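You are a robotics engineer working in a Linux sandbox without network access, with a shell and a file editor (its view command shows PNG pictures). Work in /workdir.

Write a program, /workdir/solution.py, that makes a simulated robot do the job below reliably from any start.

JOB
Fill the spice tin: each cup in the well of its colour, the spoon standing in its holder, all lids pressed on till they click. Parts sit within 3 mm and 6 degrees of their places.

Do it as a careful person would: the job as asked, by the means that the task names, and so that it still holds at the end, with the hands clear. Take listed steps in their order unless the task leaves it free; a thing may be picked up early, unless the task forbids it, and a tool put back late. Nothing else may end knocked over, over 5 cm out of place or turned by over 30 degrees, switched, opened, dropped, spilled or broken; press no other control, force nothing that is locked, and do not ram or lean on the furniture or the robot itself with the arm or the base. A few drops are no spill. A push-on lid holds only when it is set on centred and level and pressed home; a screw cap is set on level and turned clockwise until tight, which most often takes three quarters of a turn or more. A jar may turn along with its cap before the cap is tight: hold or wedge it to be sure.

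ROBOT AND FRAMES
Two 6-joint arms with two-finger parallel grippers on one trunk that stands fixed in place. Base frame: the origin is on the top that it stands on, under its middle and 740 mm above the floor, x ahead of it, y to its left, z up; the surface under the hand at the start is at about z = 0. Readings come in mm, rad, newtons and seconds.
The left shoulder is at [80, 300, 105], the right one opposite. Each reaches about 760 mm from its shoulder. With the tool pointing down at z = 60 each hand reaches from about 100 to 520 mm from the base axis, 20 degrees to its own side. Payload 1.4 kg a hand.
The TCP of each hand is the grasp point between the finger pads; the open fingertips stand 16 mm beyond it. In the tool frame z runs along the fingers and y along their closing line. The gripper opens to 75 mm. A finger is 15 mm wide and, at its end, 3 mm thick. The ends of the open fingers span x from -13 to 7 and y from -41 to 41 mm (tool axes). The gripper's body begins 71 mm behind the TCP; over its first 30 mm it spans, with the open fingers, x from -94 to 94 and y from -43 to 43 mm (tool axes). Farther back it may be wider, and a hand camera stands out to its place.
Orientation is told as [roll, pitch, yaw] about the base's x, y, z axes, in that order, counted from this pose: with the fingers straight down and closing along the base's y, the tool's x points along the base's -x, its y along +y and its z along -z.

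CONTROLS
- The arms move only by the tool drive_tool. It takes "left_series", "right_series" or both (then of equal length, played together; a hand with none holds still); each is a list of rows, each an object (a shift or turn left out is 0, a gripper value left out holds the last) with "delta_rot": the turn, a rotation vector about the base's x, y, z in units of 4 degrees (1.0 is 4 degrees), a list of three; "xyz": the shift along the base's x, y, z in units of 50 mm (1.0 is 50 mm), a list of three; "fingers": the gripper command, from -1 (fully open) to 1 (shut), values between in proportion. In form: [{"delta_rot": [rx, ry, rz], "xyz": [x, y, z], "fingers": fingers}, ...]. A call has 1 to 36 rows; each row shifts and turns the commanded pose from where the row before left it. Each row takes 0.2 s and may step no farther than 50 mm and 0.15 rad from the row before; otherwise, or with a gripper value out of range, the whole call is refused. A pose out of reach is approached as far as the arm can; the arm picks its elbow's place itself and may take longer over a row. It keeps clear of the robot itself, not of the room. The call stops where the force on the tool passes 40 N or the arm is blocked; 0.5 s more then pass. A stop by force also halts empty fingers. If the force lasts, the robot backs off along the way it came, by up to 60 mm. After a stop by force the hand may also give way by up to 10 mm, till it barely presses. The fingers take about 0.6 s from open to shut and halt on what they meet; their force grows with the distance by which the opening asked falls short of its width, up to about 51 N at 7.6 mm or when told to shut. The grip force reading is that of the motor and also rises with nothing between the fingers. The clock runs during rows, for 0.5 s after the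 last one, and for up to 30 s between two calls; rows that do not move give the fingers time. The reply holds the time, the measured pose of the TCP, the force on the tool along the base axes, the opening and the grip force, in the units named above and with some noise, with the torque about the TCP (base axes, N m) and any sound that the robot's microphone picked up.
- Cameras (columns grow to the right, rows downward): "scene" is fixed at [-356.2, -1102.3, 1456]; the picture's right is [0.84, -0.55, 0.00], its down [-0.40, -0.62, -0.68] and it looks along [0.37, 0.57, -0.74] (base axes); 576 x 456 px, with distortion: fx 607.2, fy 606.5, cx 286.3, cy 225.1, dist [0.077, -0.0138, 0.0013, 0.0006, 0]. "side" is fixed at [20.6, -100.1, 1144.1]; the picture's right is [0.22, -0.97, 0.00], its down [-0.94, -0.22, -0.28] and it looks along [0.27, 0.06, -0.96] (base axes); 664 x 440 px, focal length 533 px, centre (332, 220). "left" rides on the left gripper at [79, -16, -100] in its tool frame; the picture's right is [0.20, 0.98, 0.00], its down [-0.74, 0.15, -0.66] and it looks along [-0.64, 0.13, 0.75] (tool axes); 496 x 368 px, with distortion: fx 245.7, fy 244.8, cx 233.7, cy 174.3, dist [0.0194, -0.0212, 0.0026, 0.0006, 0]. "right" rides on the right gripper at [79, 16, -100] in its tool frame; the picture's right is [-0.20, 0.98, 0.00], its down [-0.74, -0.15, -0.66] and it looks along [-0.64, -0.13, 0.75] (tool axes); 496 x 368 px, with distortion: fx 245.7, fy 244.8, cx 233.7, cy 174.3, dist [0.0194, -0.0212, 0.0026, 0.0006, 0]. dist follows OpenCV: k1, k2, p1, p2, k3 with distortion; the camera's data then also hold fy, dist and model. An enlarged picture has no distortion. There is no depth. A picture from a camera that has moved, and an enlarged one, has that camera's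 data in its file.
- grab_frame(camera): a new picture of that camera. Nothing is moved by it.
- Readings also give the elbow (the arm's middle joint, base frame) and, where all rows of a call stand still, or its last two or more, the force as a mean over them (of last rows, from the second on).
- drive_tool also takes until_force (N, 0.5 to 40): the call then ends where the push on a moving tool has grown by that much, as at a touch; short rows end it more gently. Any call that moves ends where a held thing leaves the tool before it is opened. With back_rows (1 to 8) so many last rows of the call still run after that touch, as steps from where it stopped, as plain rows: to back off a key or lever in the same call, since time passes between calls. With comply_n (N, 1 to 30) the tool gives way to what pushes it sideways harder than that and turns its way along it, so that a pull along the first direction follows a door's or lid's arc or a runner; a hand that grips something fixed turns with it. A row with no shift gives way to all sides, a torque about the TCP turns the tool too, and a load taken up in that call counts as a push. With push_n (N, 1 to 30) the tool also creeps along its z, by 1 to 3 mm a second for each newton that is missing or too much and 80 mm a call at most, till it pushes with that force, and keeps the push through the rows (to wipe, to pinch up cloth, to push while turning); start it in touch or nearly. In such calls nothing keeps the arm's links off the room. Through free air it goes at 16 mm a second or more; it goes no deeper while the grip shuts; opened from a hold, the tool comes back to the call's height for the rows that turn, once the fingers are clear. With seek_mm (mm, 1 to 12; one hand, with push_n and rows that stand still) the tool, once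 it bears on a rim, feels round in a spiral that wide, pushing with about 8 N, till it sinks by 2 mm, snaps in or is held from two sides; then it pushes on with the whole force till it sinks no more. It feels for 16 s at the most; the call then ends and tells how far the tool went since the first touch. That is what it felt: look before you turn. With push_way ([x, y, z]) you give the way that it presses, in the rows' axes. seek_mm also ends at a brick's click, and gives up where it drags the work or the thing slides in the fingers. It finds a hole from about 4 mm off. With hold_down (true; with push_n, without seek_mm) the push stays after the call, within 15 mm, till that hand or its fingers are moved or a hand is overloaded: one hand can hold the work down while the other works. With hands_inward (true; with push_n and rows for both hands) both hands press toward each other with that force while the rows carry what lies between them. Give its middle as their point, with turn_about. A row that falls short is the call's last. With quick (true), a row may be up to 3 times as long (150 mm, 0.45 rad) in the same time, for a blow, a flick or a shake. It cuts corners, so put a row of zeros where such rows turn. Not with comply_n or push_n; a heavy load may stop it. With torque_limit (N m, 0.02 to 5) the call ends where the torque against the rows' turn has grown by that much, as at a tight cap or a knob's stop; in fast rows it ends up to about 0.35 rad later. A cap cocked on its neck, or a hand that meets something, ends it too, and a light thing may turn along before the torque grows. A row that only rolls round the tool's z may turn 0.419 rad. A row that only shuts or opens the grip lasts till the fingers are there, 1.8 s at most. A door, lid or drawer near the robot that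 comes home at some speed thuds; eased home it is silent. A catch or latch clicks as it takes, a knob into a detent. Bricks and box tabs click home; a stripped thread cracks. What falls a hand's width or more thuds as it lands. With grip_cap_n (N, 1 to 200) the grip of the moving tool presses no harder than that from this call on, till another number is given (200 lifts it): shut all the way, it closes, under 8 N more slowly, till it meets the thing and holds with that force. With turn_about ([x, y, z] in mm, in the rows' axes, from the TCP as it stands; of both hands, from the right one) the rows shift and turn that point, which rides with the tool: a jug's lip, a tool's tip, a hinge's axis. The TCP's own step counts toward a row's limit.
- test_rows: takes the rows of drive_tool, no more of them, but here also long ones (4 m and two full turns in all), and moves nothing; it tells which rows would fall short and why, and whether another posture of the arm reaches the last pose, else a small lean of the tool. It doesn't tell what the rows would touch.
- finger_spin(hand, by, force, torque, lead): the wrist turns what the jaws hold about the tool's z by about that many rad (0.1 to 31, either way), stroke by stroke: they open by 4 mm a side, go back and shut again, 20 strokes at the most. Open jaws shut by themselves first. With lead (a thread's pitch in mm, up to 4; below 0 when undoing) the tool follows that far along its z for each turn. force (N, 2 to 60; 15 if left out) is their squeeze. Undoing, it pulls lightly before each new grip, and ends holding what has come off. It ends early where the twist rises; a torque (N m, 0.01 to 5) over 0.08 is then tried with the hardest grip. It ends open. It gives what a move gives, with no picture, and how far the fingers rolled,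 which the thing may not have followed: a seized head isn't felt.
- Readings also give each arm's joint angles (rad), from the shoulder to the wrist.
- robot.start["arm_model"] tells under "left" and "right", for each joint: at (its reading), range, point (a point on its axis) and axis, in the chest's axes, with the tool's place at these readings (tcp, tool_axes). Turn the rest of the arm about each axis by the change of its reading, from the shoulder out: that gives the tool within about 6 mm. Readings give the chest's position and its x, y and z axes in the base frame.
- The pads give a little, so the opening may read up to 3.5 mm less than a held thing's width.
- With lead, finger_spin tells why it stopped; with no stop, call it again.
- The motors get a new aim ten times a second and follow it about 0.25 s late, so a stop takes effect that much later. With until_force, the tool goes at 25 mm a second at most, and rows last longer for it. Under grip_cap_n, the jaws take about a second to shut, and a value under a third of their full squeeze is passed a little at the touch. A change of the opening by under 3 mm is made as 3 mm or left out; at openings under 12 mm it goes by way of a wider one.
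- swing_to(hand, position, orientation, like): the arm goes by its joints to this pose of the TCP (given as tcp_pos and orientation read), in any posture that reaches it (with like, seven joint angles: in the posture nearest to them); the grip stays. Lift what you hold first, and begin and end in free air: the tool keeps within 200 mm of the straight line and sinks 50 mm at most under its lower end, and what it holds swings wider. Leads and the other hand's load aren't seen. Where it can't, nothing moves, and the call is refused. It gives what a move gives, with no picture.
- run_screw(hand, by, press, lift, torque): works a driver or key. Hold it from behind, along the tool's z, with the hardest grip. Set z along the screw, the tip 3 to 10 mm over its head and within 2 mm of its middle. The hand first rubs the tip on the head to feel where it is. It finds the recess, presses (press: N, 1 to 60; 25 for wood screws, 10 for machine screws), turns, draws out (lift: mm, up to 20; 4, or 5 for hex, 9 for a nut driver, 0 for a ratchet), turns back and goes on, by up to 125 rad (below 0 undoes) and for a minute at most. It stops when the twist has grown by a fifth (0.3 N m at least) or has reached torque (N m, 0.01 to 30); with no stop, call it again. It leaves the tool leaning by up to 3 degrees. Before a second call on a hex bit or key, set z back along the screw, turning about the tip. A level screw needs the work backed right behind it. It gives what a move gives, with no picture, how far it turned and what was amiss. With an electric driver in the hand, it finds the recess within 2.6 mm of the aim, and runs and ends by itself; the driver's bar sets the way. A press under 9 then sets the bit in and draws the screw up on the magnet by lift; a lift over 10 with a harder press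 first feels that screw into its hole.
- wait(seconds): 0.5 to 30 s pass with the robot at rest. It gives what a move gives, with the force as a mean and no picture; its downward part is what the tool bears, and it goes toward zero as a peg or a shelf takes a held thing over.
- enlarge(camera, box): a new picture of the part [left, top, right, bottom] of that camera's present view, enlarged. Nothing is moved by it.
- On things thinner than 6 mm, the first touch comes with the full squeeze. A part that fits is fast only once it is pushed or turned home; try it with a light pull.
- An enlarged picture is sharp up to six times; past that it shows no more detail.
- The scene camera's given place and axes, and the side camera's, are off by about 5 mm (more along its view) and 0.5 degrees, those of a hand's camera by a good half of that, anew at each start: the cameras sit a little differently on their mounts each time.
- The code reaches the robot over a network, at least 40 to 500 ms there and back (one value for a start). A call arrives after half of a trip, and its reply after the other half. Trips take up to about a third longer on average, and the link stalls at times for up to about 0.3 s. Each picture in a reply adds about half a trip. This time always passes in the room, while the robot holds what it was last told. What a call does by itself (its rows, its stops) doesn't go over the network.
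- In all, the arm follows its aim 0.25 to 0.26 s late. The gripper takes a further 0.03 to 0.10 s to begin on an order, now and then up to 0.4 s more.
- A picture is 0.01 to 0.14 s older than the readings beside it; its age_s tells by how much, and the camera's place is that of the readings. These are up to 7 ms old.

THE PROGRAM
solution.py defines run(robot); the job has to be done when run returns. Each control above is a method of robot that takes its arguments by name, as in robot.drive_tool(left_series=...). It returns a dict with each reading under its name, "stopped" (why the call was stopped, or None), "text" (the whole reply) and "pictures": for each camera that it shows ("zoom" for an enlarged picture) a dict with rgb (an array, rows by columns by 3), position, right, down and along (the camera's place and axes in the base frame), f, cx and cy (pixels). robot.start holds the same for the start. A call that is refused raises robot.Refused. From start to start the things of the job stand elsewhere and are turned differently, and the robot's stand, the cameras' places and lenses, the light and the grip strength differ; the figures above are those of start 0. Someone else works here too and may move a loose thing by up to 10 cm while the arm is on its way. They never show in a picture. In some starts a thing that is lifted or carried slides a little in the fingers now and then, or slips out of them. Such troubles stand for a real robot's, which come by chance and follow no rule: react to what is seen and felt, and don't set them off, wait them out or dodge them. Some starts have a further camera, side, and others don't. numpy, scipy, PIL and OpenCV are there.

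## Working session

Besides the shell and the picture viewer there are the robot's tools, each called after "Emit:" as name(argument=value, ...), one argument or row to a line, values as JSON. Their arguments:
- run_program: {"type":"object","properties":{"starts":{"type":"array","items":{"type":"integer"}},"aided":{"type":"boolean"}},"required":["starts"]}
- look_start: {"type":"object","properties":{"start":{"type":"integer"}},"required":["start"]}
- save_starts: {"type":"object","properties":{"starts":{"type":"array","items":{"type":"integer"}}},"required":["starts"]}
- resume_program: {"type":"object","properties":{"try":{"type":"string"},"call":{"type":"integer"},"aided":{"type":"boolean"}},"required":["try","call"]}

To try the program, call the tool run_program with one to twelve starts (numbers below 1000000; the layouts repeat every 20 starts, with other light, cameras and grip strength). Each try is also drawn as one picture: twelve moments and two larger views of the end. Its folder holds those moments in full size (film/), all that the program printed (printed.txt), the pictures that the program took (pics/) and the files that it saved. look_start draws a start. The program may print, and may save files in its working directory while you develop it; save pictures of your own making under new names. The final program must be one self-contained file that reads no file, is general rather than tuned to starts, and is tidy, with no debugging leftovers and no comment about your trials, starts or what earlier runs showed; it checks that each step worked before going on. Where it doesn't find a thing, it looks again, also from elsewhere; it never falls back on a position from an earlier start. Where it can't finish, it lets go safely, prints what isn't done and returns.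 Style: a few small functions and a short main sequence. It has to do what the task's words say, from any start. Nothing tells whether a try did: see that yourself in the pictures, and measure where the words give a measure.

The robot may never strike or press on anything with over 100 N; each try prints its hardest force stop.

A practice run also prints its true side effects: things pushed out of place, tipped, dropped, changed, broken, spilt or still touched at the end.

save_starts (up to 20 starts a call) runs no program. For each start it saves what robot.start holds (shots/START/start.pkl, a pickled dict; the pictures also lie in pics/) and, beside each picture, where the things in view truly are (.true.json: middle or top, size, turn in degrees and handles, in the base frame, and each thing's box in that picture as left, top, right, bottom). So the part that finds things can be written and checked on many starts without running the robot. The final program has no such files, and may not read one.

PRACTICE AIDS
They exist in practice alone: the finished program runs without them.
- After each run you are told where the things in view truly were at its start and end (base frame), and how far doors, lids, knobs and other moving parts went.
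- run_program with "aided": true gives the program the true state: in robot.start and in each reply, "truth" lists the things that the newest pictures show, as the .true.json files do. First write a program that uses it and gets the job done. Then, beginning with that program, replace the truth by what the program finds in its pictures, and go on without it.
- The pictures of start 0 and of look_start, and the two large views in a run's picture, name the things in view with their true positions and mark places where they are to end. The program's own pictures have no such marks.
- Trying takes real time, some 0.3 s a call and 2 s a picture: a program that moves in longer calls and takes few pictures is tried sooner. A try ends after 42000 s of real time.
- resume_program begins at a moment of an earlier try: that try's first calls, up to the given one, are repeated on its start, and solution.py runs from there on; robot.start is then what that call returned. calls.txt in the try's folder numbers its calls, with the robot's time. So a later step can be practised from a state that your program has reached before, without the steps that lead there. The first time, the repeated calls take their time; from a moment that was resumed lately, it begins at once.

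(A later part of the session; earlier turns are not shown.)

Emit:
run_program(
  starts=[25,29,21,26,31,36],
  aided=true,
)

```text
start 25: the program ran to its end; ended at 1310 s after 883 calls; force stops 0; side effects: none; picture: runs/030_start25/film.png
truly, at the start (base frame, mm): round spice tin middle [378.0, -204.0, 25.0], turned -92.0 degrees; little brass spoon middle [468.0, 253.0, 30.0], turned -90.0 degrees; mustard cup middle [260.0, -23.0, 25.0], turned -90.0 degrees; masoor cup middle [260.0, 69.0, 25.0], turned -90.0 degrees; turmeric cup middle [260.0, 161.0, 25.0], turned -90.0 degrees; fennel cup middle [260.0, 253.0, 25.0], turned -90.0 degrees; cumin cup middle [364.0, -23.0, 25.0], turned -90.0 degrees; chilli cup middle [364.0, 69.0, 25.0], turned -90.0 degrees; urad cup middle [364.0, 161.0, 25.0], turned -90.0 degrees; clear cup lid middle [364.0, 253.0, 16.0], turned -90.0 degrees; clear cup lid middle [468.0, -23.0, 16.0], turned -90.0 degrees; clear cup lid middle [468.0, 69.0, 16.0], turned -90.0 degrees; clear cup lid middle [468.0, 161.0, 16.0], turned -90.0 degrees; clear cup lid middle [244.0, -387.0, 16.0], turned -87.0 degrees; clear cup lid middle [347.0, -382.0, 16.0], turned -87.0 degrees; clear cup lid middle [451.0, -377.0, 16.0], turned -87.0 degrees
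truly, at the end (base frame, mm): round spice tin middle [380.0, -204.0, 25.0], turned -92.0 degrees; little brass spoon middle [463.0, -206.0, 38.0], turned -34.0 degrees; mustard cup middle [433.0, -175.0, 25.0], turned -95.0 degrees; masoor cup middle [328.0, -171.0, 25.0], turned -178.0 degrees; turmeric cup middle [379.0, -204.0, 25.0], turned -55.0 degrees; fennel cup middle [383.0, -143.0, 25.0], turned -93.0 degrees; cumin cup middle [325.0, -233.0, 25.0], turned -123.0 degrees; chilli cup middle [377.0, -265.0, 25.0], turned -58.0 degrees; urad cup middle [432.0, -237.0, 25.0], turned -168.0 degrees; clear cup lid middle [325.0, -233.0, 53.0], turned -177.0 degrees; clear cup lid middle [433.0, -175.0, 53.0], turned -142.0 degrees; clear cup lid middle [377.0, -265.0, 53.0], turned -162.0 degrees; clear cup lid middle [383.0, -143.0, 53.0], turned -155.0 degrees; clear cup lid middle [328.0, -171.0, 53.0], turned -40.0 degrees; clear cup lid middle [379.0, -204.0, 53.0], turned -56.0 degrees; clear cup lid middle [432.0, -237.0, 53.0], turned -66.0 degrees
[179] TROUBLE the urad cup: stopped in row 6 (left hand): the held thing left the tool; the commanded pose is now the measured one
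[883] END []

start 29: the program ran to its end; ended at 1751 s after 761 calls; force stops 0; side effects: none; picture: runs/030_start29/film.png
truly, at the start (base frame, mm): round spice tin middle [404.0, -248.0, 25.0], turned -88.0 degrees; little brass spoon middle [464.0, 210.0, 30.0], turned -92.0 degrees; mustard cup middle [243.0, -56.0, 25.0], turned -92.0 degrees; masoor cup middle [247.0, 36.0, 25.0], turned -92.0 degrees; turmeric cup middle [251.0, 127.0, 25.0], turned -92.0 degrees; fennel cup middle [255.0, 219.0, 25.0], turned -92.0 degrees; cumin cup middle [347.0, -61.0, 25.0], turned -92.0 degrees; chilli cup middle [351.0, 31.0, 25.0], turned -92.0 degrees; urad cup middle [355.0, 123.0, 25.0], turned -92.0 degrees; clear cup lid middle [359.0, 215.0, 16.0], turned -92.0 degrees; clear cup lid middle [451.0, -65.0, 16.0], turned -92.0 degrees; clear cup lid middle [455.0, 27.0, 16.0], turned -92.0 degrees; clear cup lid middle [459.0, 118.0, 16.0], turned -92.0 degrees; clear cup lid middle [260.0, -425.0, 16.0], turned -90.0 degrees; clear cup lid middle [364.0, -425.0, 16.0], turned -90.0 degrees; clear cup lid middle [468.0, -425.0, 16.0], turned -90.0 degrees
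truly, at the end (base frame, mm): round spice tin middle [404.0, -248.0, 25.0], turned -88.0 degrees; little brass spoon middle [487.0, -245.0, 38.0], turned -172.0 degrees; mustard cup middle [455.0, -215.0, 25.0], turned -98.0 degrees; masoor cup middle [247.0, 36.0, 25.0], turned -92.0 degrees; turmeric cup middle [403.0, -247.0, 25.0], turned -148.0 degrees; fennel cup middle [169.0, -145.0, 28.0], turned 176.0 degrees; cumin cup middle [351.0, -280.0, 25.0], turned -118.0 degrees; chilli cup middle [406.0, -309.0, 25.0], turned -65.0 degrees; urad cup middle [458.0, -277.0, 25.0], turned -162.0 degrees; clear cup lid middle [359.0, 215.0, 16.0], turned -92.0 degrees; clear cup lid middle [455.0, 27.0, 16.0], turned -92.0 degrees; clear cup lid middle [459.0, 118.0, 16.0], turned -92.0 degrees; clear cup lid middle [260.0, -425.0, 16.0], turned -90.0 degrees; clear cup lid middle [364.0, -425.0, 16.0], turned -90.0 degrees; clear cup lid middle [468.0, -425.0, 16.0], turned -90.0 degrees; big window lid middle [362.0, -600.0, 30.0], turned -90.0 degrees
[155] TROUBLE the urad cup: the urad is not to be seen
[366] TROUBLE the fennel cup: stopped in row 13 (right hand): the held thing left the tool; the commanded pose is now the measured one
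[440] TROUBLE the fennel cup: the fennel is not to be found
[521] TROUBLE the fennel cup: the fennel is not to be found
[602] TROUBLE the fennel cup: the fennel is not to be found
[683] TROUBLE the fennel cup: the fennel is not to be found
[760] TROUBLE the fennel cup: the fennel is not to be found
[761] END ['the fennel cup']

start 21: the program ran to its end; ended at 1196 s after 746 calls; force stops 0; side effects: none; picture: runs/030_start21/film.png
truly, at the start (base frame, mm): round spice tin middle [345.0, -199.0, 25.0], turned -89.0 degrees; little brass spoon middle [412.0, 263.0, 30.0], turned -89.0 degrees; mustard cup middle [207.0, -16.0, 25.0], turned -89.0 degrees; masoor cup middle [206.0, 76.0, 25.0], turned -89.0 degrees; turmeric cup middle [205.0, 168.0, 25.0], turned -89.0 degrees; fennel cup middle [203.0, 260.0, 25.0], turned -89.0 degrees; cumin cup middle [311.0, -14.0, 25.0], turned -89.0 degrees; chilli cup middle [310.0, 78.0, 25.0], turned -89.0 degrees; urad cup middle [309.0, 170.0, 25.0], turned -89.0 degrees; clear cup lid middle [307.0, 262.0, 16.0], turned -89.0 degrees; clear cup lid middle [415.0, -13.0, 16.0], turned -89.0 degrees; clear cup lid middle [414.0, 79.0, 16.0], turned -89.0 degrees; clear cup lid middle [413.0, 171.0, 16.0], turned -89.0 degrees; clear cup lid middle [197.0, -387.0, 16.0], turned -92.0 degrees; clear cup lid middle [301.0, -391.0, 16.0], turned -92.0 degrees; clear cup lid middle [405.0, -394.0, 16.0], turned -92.0 degrees
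truly, at the end (base frame, mm): round spice tin middle [347.0, -200.0, 25.0], turned -90.0 degrees; little brass spoon middle [428.0, -200.0, 38.0], turned -38.0 degrees; mustard cup middle [400.0, -170.0, 25.0], turned -107.0 degrees; masoor cup middle [294.0, -169.0, 25.0], turned 172.0 degrees; turmeric cup middle [347.0, -201.0, 25.0], turned -144.0 degrees; fennel cup middle [348.0, -139.0, 25.0], turned -122.0 degrees; cumin cup middle [294.0, -231.0, 25.0], turned -121.0 degrees; chilli cup middle [348.0, -261.0, 25.0], turned -71.0 degrees; urad cup middle [401.0, -230.0, 25.0], turned -164.0 degrees; clear cup lid middle [294.0, -169.0, 53.0], turned 179.0 degrees; clear cup lid middle [400.0, -170.0, 53.0], turned -108.0 degrees; clear cup lid middle [294.0, -231.0, 53.0], turned -172.0 degrees; clear cup lid middle [348.0, -139.0, 53.0], turned -168.0 degrees; clear cup lid middle [348.0, -261.0, 53.0], turned -34.0 degrees; clear cup lid middle [347.0, -201.0, 53.0], turned -54.0 degrees; clear cup lid middle [401.0, -230.0, 53.0], turned -65.0 degrees
[746] END []

start 26: the program ran to its end; ended at 601 s after 372 calls; force stops 0; side effects: spice spoon is still touched; picture: runs/030_start26/film.png
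truly, at the start (base frame, mm): round spice tin middle [384.0, -300.0, 25.0], turned -88.0 degrees; little brass spoon middle [439.0, 176.0, 30.0], turned -87.0 degrees; mustard cup middle [245.0, -111.0, 25.0], turned -87.0 degrees; masoor cup middle [240.0, -19.0, 25.0], turned -87.0 degrees; turmeric cup middle [236.0, 73.0, 25.0], turned -87.0 degrees; fennel cup middle [231.0, 165.0, 25.0], turned -87.0 degrees; cumin cup middle [349.0, -105.0, 25.0], turned -87.0 degrees; chilli cup middle [344.0, -14.0, 25.0], turned -87.0 degrees; urad cup middle [339.0, 78.0, 25.0], turned -87.0 degrees; clear cup lid middle [335.0, 170.0, 16.0], turned -87.0 degrees; clear cup lid middle [453.0, -100.0, 16.0], turned -87.0 degrees; clear cup lid middle [448.0, -8.0, 16.0], turned -87.0 degrees; clear cup lid middle [443.0, 84.0, 16.0], turned -87.0 degrees; clear cup lid middle [243.0, -489.0, 16.0], turned -90.0 degrees; clear cup lid middle [347.0, -488.0, 16.0], turned -90.0 degrees; clear cup lid middle [451.0, -488.0, 16.0], turned -90.0 degrees
truly, at the end (base frame, mm): round spice tin middle [409.0, -300.0, 25.0], turned -89.0 degrees; little brass spoon middle [298.0, -433.0, 128.0], turned -180.0 degrees; mustard cup middle [245.0, -111.0, 25.0], turned -87.0 degrees; masoor cup middle [240.0, -19.0, 25.0], turned -87.0 degrees; turmeric cup middle [235.0, 73.0, 25.0], turned -87.0 degrees; fennel cup middle [230.0, 165.0, 25.0], turned -87.0 degrees; cumin cup middle [349.0, -105.0, 25.0], turned -87.0 degrees; chilli cup middle [344.0, -14.0, 25.0], turned -87.0 degrees; urad cup middle [339.0, 78.0, 25.0], turned -87.0 degrees; clear cup lid middle [334.0, 170.0, 16.0], turned -87.0 degrees; clear cup lid middle [453.0, -100.0, 16.0], turned -87.0 degrees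; clear cup lid middle [448.0, -8.0, 16.0], turned -87.0 degrees; clear cup lid middle [443.0, 84.0, 16.0], turned -87.0 degrees; clear cup lid middle [243.0, -489.0, 16.0], turned -90.0 degrees; clear cup lid middle [347.0, -488.0, 16.0], turned -90.0 degrees; clear cup lid middle [451.0, -488.0, 16.0], turned -90.0 degrees
[103] TROUBLE the spoon: the spoon is not seen at its holder
[132] TROUBLE the spoon: the spoon is not seen at its holder
[155] TROUBLE the spoon: the spoon is not seen at its holder
[267] TROUBLE the spoon: the spoon is not seen at its holder
[322] TROUBLE the spoon: the spoon is not seen at its holder
[357] TROUBLE the spoon: the spoon is not seen at its holder
[362] TROUBLE recovering: the right hand does not get to [438. 163.  25.]
[366] TROUBLE recovering: the right hand does not get to [438. 163.  27.]
[370] TROUBLE recovering: the right hand does not get to [438. 163.  27.]
[372] END ['the spoon']

start 31: the program ran to its end; ended at 1467 s after 915 calls; force stops 0; side effects: none; picture: runs/030_start31/film.png
truly, at the start (base frame, mm): round spice tin middle [400.0, -115.0, 25.0], turned -98.0 degrees; little brass spoon middle [451.0, 371.0, 30.0], turned -88.0 degrees; mustard cup middle [252.0, 89.0, 25.0], turned -88.0 degrees; masoor cup middle [249.0, 181.0, 25.0], turned -88.0 degrees; turmeric cup middle [246.0, 273.0, 25.0], turned -88.0 degrees; fennel cup middle [243.0, 365.0, 25.0], turned -88.0 degrees; cumin cup middle [355.0, 92.0, 25.0], turned -88.0 degrees; chilli cup middle [353.0, 184.0, 25.0], turned -88.0 degrees; urad cup middle [350.0, 276.0, 25.0], turned -88.0 degrees; clear cup lid middle [347.0, 368.0, 16.0], turned -88.0 degrees; clear cup lid middle [459.0, 95.0, 16.0], turned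 -88.0 degrees; clear cup lid middle [457.0, 187.0, 16.0], turned -88.0 degrees; clear cup lid middle [454.0, 279.0, 16.0], turned -88.0 degrees; clear cup lid middle [239.0, -297.0, 16.0], turned -90.0 degrees; clear cup lid middle [343.0, -297.0, 16.0], turned -90.0 degrees; clear cup lid middle [447.0, -297.0, 16.0], turned -90.0 degrees
truly, at the end (base frame, mm): round spice tin middle [401.0, -115.0, 25.0], turned -99.0 degrees; little brass spoon middle [482.0, -126.0, 38.0], turned -31.0 degrees; mustard cup middle [457.0, -93.0, 25.0], turned -110.0 degrees; masoor cup middle [353.0, -76.0, 25.0], turned 125.0 degrees; turmeric cup middle [400.0, -116.0, 25.0], turned 163.0 degrees; fennel cup middle [411.0, -55.0, 25.0], turned -154.0 degrees; cumin cup middle [343.0, -137.0, 25.0], turned -136.0 degrees; chilli cup middle [391.0, -176.0, 25.0], turned -142.0 degrees; urad cup middle [448.0, -154.0, 25.0], turned 130.0 degrees; clear cup lid middle [353.0, -76.0, 53.0], turned 154.0 degrees; clear cup lid middle [343.0, -137.0, 53.0], turned -179.0 degrees; clear cup lid middle [411.0, -55.0, 53.0], turned 172.0 degrees; clear cup lid middle [448.0, -154.0, 53.0], turned -57.0 degrees; clear cup lid middle [400.0, -116.0, 53.0], turned -61.0 degrees; clear cup lid middle [457.0, -93.0, 53.0], turned -63.0 degrees; big window lid middle [401.0, -115.0, 68.0], turned -28.0 degrees
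[915] END []

start 36: the program ran to its end; ended at 1643 s after 935 calls; force stops 0; side effects: none; picture: runs/030_start36/film.png
truly, at the start (base frame, mm): round spice tin middle [402.0, -98.0, 25.0], turned -90.0 degrees; little brass spoon middle [442.0, 372.0, 30.0], turned -88.0 degrees; mustard cup middle [245.0, 88.0, 25.0], turned -88.0 degrees; masoor cup middle [242.0, 180.0, 25.0], turned -88.0 degrees; turmeric cup middle [238.0, 272.0, 25.0], turned -88.0 degrees; fennel cup middle [234.0, 364.0, 25.0], turned -88.0 degrees; cumin cup middle [349.0, 92.0, 25.0], turned -88.0 degrees; chilli cup middle [346.0, 184.0, 25.0], turned -88.0 degrees; urad cup middle [342.0, 276.0, 25.0], turned -88.0 degrees; clear cup lid middle [338.0, 368.0, 16.0], turned -88.0 degrees; clear cup lid middle [453.0, 96.0, 16.0], turned -88.0 degrees; clear cup lid middle [449.0, 188.0, 16.0], turned -88.0 degrees; clear cup lid middle [446.0, 280.0, 16.0], turned -88.0 degrees; clear cup lid middle [239.0, -269.0, 16.0], turned -91.0 degrees; clear cup lid middle [343.0, -271.0, 16.0], turned -91.0 degrees; clear cup lid middle [447.0, -273.0, 16.0], turned -91.0 degrees
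truly, at the end (base frame, mm): round spice tin middle [404.0, -99.0, 25.0], turned -91.0 degrees; little brass spoon middle [485.0, -99.0, 38.0], turned -38.0 degrees; mustard cup middle [456.0, -69.0, 25.0], turned -104.0 degrees; masoor cup middle [351.0, -68.0, 25.0], turned 141.0 degrees; turmeric cup middle [404.0, -100.0, 25.0], turned 165.0 degrees; fennel cup middle [404.0, -38.0, 25.0], turned -157.0 degrees; cumin cup middle [350.0, -129.0, 25.0], turned -132.0 degrees; chilli cup middle [403.0, -160.0, 25.0], turned -135.0 degrees; urad cup middle [456.0, -130.0, 25.0], turned 132.0 degrees; clear cup lid middle [351.0, -68.0, 53.0], turned 158.0 degrees; clear cup lid middle [403.0, -160.0, 53.0], turned -174.0 degrees; clear cup lid middle [350.0, -129.0, 53.0], turned -176.0 degrees; clear cup lid middle [404.0, -38.0, 53.0], turned 172.0 degrees; clear cup lid middle [456.0, -130.0, 53.0], turned -64.0 degrees; clear cup lid middle [404.0, -100.0, 53.0], turned -67.0 degrees; clear cup lid middle [456.0, -69.0, 53.0], turned -66.0 degrees
[935] END []
```

```bash
cd /workdir && wc -l src/*.py && cat src/a_base.py src/b_arm.py
```

```text
   99 src/a_base.py
  221 src/b_arm.py
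  118 src/c_things.py
  140 src/d_sight.py
  147 src/e_spot.py
  168 src/f_scene.py
  275 src/g_handle.py
  237 src/h_job.py
   61 src/m_main.py
   62 src/z_dev.py
 1528 total
"""Fill the spice tin: the spoon, the seven cups, their lids, and last the big lid."""
import collections
import copy
import itertools

import cv2
import numpy as np
from scipy.ndimage import gaussian_filter1d
from scipy.optimize import linear_sum_assignment
from scipy.spatial.transform import Rotation

# Lengths are in mm and angles in degrees, except for joint angles and rotation vectors.
UP = np.array([0.0, 0.0, 1.0])
DOWN = np.diag([-1.0, 1.0, -1.0])          # tool axes with the fingers straight down


class Trouble(Exception):
    """A step did not work out."""


# ---------------------------------------------------------------- geometry

def rot(vector):
    return cv2.Rodrigues(np.asarray(vector, float))[0]


def rotvec(matrix):
    return Rotation.from_matrix(matrix).as_rotvec()


def unit(vectors):
    return vectors / (np.linalg.norm(vectors, axis=-1, keepdims=True) + 1e-9)


def heading(degrees):
    angle = np.radians(degrees)
    return np.stack([np.cos(angle), np.sin(angle), 0 * angle], -1)


def bearing(vector):
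    return np.degrees(np.arctan2(vector[1], vector[0]))


def wrap(degrees, period=360.0):
    return (degrees + period / 2) % period - period / 2


def apart(a, b):
    return float(np.hypot(a[0] - b[0], a[1] - b[1]))


def at_height(point, z):
    return np.array([point[0], point[1], z], float)


def turned(yaw):
    return rot(UP * np.radians(yaw))


def yaw_of(axes):
    return bearing(axes[:, 1]) - 90


def tool_axes(yaw, lean):
    """Tool axes: the fingers lean toward `yaw` and close level across it."""
    return turned(yaw) @ rot([0, -np.radians(lean), 0]) @ DOWN


class Body:
    """Something with a pose, which is kept in the frame of its parent."""

    def __init__(self, place, axes=np.eye(3), parent=None):
        self.place, self.axes, self.parent = np.array(place, float), axes, parent

    def pose(self):
        if self.parent is None:
            return self.place, self.axes
        place, axes = self.parent.pose()
        return place + axes @ self.place, axes @ self.axes

    def world(self, points):
        place, axes = self.pose()
        return place + points @ axes.T

    def local(self, points):
        place, axes = self.pose()
        return (points - place) @ axes

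    def attach(self, parent):
        """Ride on another parent, or on none, from now on."""
        self.place, self.axes = self.pose()
        self.parent = parent
        if parent is not None:
            self.place, self.axes = parent.local(self.place), parent.pose()[1].T @ self.axes

    def rides_on(self, other):
        return self is other or (self.parent is not None and self.parent.rides_on(other))


# ---------------------------------------------------------------- the arms

JOINTS = [0, 1, 3, 4, 5, 6]                       # the readings that belong to real joints
PLAY = np.array([7, 18, 18, 13, 11, 11]) / 1000   # rad by which friction holds each joint back
STIFFNESS = np.array([80, 80, 80, 10, 10, 10]) * 1000     # N mm for each rad that a joint lags
FULL_OPEN = 75.0
LEAST_BEND = 0.7                                  # reading of the elbow; the arm is straight at about 0.25


class Chain:
    """Kinematics of one arm."""

    def __init__(self, model, chest):
        self.rest = np.array(model["at"])[JOINTS]
        self.limits = np.array(model["range"])[JOINTS]
        self.points = np.array(model["point"])[JOINTS] + chest
        self.axes = unit(np.array(model["axis"])[JOINTS])
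        self.tcp = np.array(model["tcp"]) + chest
        self.tool = Rotation.from_matrix(np.array(model["tool_axes"]).T).as_matrix()
        self.base = self.points[0]

    def forward(self, q):
        """TCP, tool axes and Jacobian (with 200 mm to a rad of turn)."""
        turn, shift, points, axes = np.eye(3), np.zeros(3), [], []
        for point, axis, angle in zip(self.points, self.axes, q - self.rest):
            points.append(turn @ point + shift)
            axes.append(turn @ axis)
            turn = turn @ rot(axis * angle)
            shift = points[-1] - turn @ point
        tcp, axes = turn @ self.tcp + shift, np.array(axes)
        return tcp, turn @ self.tool, np.vstack([np.cross(axes, tcp - points).T, 200 * axes.T])

    def nearest(self, tcp, axes, q=None, margin=0.0):
        """The joint angles that come nearest to a pose, and whether they reach it."""
        if q is None:
            q = self.rest.copy()
            q[0] = self.axes[0, 2] * np.radians(bearing(tcp - self.base))
        for _ in range(30):
            here, now, jacobian = self.forward(q)
            error = np.r_[tcp - here, 200 * rotvec(axes @ now.T)]
            if np.linalg.norm(error) < 0.02:
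                return q, True
            step = np.linalg.solve(jacobian.T @ jacobian + 4 * np.eye(6), jacobian.T @ error)
            q = np.clip(q + step / max(1, 2 * np.abs(step).max()),
                        self.limits[:, 0] + margin, self.limits[:, 1] - margin)
        return q, False


class Arm(Body):
    """One arm. Its pose is that of the TCP: the readings, corrected by what its camera has seen."""

    def __init__(self, robot, side):
        super().__init__(np.zeros(3))
        self.robot, self.side = robot, side
        self.chain = Chain(robot.start["arm_model"][side], np.array(robot.start["chest position"]))
        self.skew, self.shift = np.eye(3), np.zeros(3)   # true pose against the readings
        self.mount = np.zeros(3)                         # true place of the camera against the given one
        self.gain = np.ones(3, np.float32)               # white balance of the camera
        self.slack = np.zeros(6)                         # command minus joint angle
        self.way, self.lead = np.ones(6), PLAY           # how the joints ran in the last landing
        self.yaw_doubt = 0.05 ** 2                       # variance of the skew about z
        self.tilt_sums = np.eye(8, 9) / 4                # normal equations for the skew about x and y
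        self.looked = np.full(6, np.inf)                 # the joint angles at its last look
        self.held, self.grasp = None, None               # what it holds, and how
        self.clicked = False                             # whether a lid has clicked since it last took something
        self.read(robot.start)

    def read(self, reply):
        self.read_tcp = np.array(reply[self.side + "_tcp_pos"])
        self.read_axes = Rotation.from_euler("xyz", reply[self.side + "_orientation"]).as_matrix() @ DOWN
        self.place, self.axes = self.read_tcp + self.shift, self.skew @ self.read_axes
        self.width = reply[self.side + "_grip_width"]
        self.force = np.array(reply[self.side + "_contact_force"])
        coarse = np.array(reply[self.side + "_joint angles"])[JOINTS]
        here, _, jacobian = self.chain.forward(coarse)
        self.q = coarse + np.linalg.pinv(jacobian[:3]) @ (self.read_tcp - here)

    def moved(self):
        return np.abs(self.q - self.looked).max()

    def tilt_rows(self):
        """How a lean of the arm's base and an offset of each joint would tilt the hand about x and y."""
        return np.c_[np.eye(2), self.chain.forward(self.q)[2][3:5] / 200]

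    def foresee(self):
        """Far from the posture of the last look, expect the height as read and the tilt that all looks suggest."""
        usual = self.tilt_rows() @ np.linalg.solve(self.tilt_sums[:, :8], self.tilt_sums[:, 8])
        part = 1 - np.exp(-2 * self.moved())
        self.axes = rot(part * np.r_[usual - rotvec(self.skew)[:2], 0]) @ self.axes
        self.place = self.place - part * self.shift * UP

    def learn(self, weight):
        """Keep what a fit has changed in the pose as the correction of the readings."""
        self.skew, self.shift = self.axes @ self.read_axes.T, self.place - self.read_tcp
        if self.moved() > 0.15:
            self.tilt_sums += weight * self.tilt_rows().T @ np.c_[self.tilt_rows(), rotvec(self.skew)[:2]]
        self.looked = self.q

    def adjust(self, shift):
        """Take the hand to be elsewhere than was thought."""
        self.place, self.shift = self.place + shift, self.shift + shift

    def nearest(self, tcp, axes, near=None, margin=0.0):
        return self.chain.nearest(tcp - self.shift, self.skew.T @ axes, near, margin)

    def reaches(self, tcp, axes):
        """Whether the pose can be had clear of the joints' limits, and with the elbow bent enough to steer finely."""
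        q, reached = self.nearest(tcp, axes, margin=0.07)
        return reached and q[2] > LEAST_BEND

    def solve(self, tcp, axes, near=None):
        q, reached = self.nearest(tcp, axes, near)
        if not reached:
            raise Trouble(f"the {self.side} hand cannot reach {np.round(tcp)}")
        return q

    def drive(self, commands, opening=None, rest=0, **options):
        """Play joint commands as rows, and keep track of the slack in each joint."""
        command = self.q + self.slack
        last, rows = self.chain.forward(command), []
        for command in commands:
            pose = self.chain.forward(command)
            shift, turn = pose[0] - last[0], rotvec(pose[1] @ last[1].T)
            parts = int(max(np.linalg.norm(shift) / 48, np.linalg.norm(turn) / 0.145)) + 1
            rows += [{"xyz": list(shift / 50 / parts), "delta_rot": list(np.degrees(turn) / 4 / parts)}] * parts
            last = pose
        rows += [{"xyz": [0, 0, 0]}] * rest
        if opening is not None:
            rows = [dict(row, fingers=float(np.clip(1 - 2 * opening / FULL_OPEN, -1, 1))) for row in rows]
        for first in range(0, len(rows), 36):
            try:
                reply = self.robot.drive_tool(**{self.side + "_series": rows[first:first + 36]}, **options)
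            except self.robot.Refused as refusal:
                raise Trouble(str(refusal)) from refusal
            self.read(reply)
            self.clicked |= "snap" in str(reply.get("heard"))
            if reply["stopped"]:
                self.slack = np.zeros(6)
                raise Trouble(reply["stopped"])
        self.slack = command - self.q
        if "out of reach" in reply["text"]:          # the command has stayed where the arm could get to
            self.slack = np.clip(self.slack, -PLAY, PLAY)

    def follow(self, path, **options):
        """Go through joint postures, leading each joint by its friction."""
        commands, last, lead, before = [], self.q, self.slack.copy(), self.q
        for q in path:
            moves = np.abs(q - last) > 0.001
            lead = np.where(moves, np.sign(q - last) * PLAY, lead)
            last = np.where(moves, q, last)
            commands.append(last + lead)
        self.drive(commands, rest=2, **options)
        slid = (np.abs(self.q - before) > 0.01) & (np.abs(self.q - path[-1]) < 0.05)
        self.slack += np.where(slid, 0.3 * (lead - self.slack), 0)

    def swing(self, tcp, axes, **options):
        """Move to a pose in free air, on a straight line as far as the arm's reach allows."""
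        goal, path, ends = self.solve(tcp, axes), [self.q], []
        for place, own in ((self.place, self.axes), (tcp, axes)):
            ends.append((wrap(yaw_of(own) - bearing(place - self.chain.base)), turned(-yaw_of(own)) @ own))
        (twist, lean), (last_twist, last_lean) = ends
        count = int(max(np.linalg.norm(tcp - self.place) / 30, np.abs(goal - self.q).max() / 0.1)) + 2
        for step in range(1, count):
            part = step / count
            place = self.place + part * (tcp - self.place)
            yaw = bearing(place - self.chain.base) + twist + part * (last_twist - twist)
            q, reached = self.nearest(place, turned(yaw) @ rot(part * rotvec(last_lean @ lean.T)) @ lean, path[-1])
            path.append(q if reached else path[-1] + (goal - path[-1]) / (count - step + 1))
        self.follow(path[1:] + [goal], **options)

    def plumb_line(self, tcp, axes, heights):
        """The postures at these heights over a pose, and which joints have a way to run between them."""
        path = np.array([self.nearest(tcp + UP * height, axes, self.q)[0] for height in heights])
        return path, np.abs(path[-1] - path[0]) > 0.0004 * min(abs(heights[-1] - heights[0]), 30)

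    def lift(self, height, **options):
        """Go straight up, or down. Joints with hardly any way are left alone, as they would jump."""
        path, runs = self.plumb_line(self.place, self.axes, np.linspace(0, height, int(abs(height) / 9) + 2))
        way = np.sign(path[-1] - path[0])
        lead = np.where(self.slack * way > 0, way * np.minimum(self.slack * way, 1.5 * PLAY), way * PLAY)
        self.drive([np.where(runs, q + lead, self.q + self.slack) for q in path[1:]], rest=1, **options)

    def land(self, tcp, axes, rise):
        """Come straight down on a pose from `rise` above it. Up there, joints with hardly any way take a run-up."""
        goal = self.solve(tcp, axes, self.q)
        path, runs = self.plumb_line(tcp, axes, np.linspace(rise, 0, int(rise / 9) + 2))
        way = np.where(runs, np.sign(goal - path[0]), 1)
        lead = np.where(way == self.way, self.lead, way * PLAY)
        stays, now = ~runs & (np.abs(goal - self.q) < 0.0012), self.q + self.slack
        if tcp[2] + rise > self.place[2] + 5:
            self.lift(tcp[2] + rise - self.place[2])
        top = np.where(runs, path[0] - way * PLAY, now)
        run_up = [goal - PLAY - 0.03] * 2 + [goal + lead - back for back in (0.02, 0.01, 0, 0)]
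        self.drive([np.where(runs | stays, top, q) for q in run_up]
                   + [np.where(stays, now, np.where(runs, q, goal) + lead) for q in path], rest=1)
        if np.linalg.norm(self.place - tcp) > 25:
            raise Trouble(f"the {self.side} hand does not get to {np.round(tcp)}")
        self.way, self.lead = way, lead + 0.4 * np.where(stays, 0, self.slack - lead)

    def settle(self, tcp, axes, rise, within):
        """Land again and again, till the readings show the TCP close to its goal."""
        for attempt in range(5):
            self.land(tcp, axes, rise)
            if apart(self.place, tcp) < within * (1 + attempt / 4) and abs(self.place[2] - tcp[2]) < 2.5:
                return

    def press(self, forces):
        """Press straight down, harder and harder, till something clicks."""
        before = self.q + self.slack
        give = -self.chain.forward(self.q)[2][2] / STIFFNESS
        for force in forces:
            self.drive([before + give * (force - 3), before + give * force], rest=2)
            note("press", force, self.force, self.place)
            if self.clicked:
                break
        self.drive([before + give * force / 2, before])

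    def grip(self, opening, **options):
        self.drive([], opening=opening, rest=4, **options)
```

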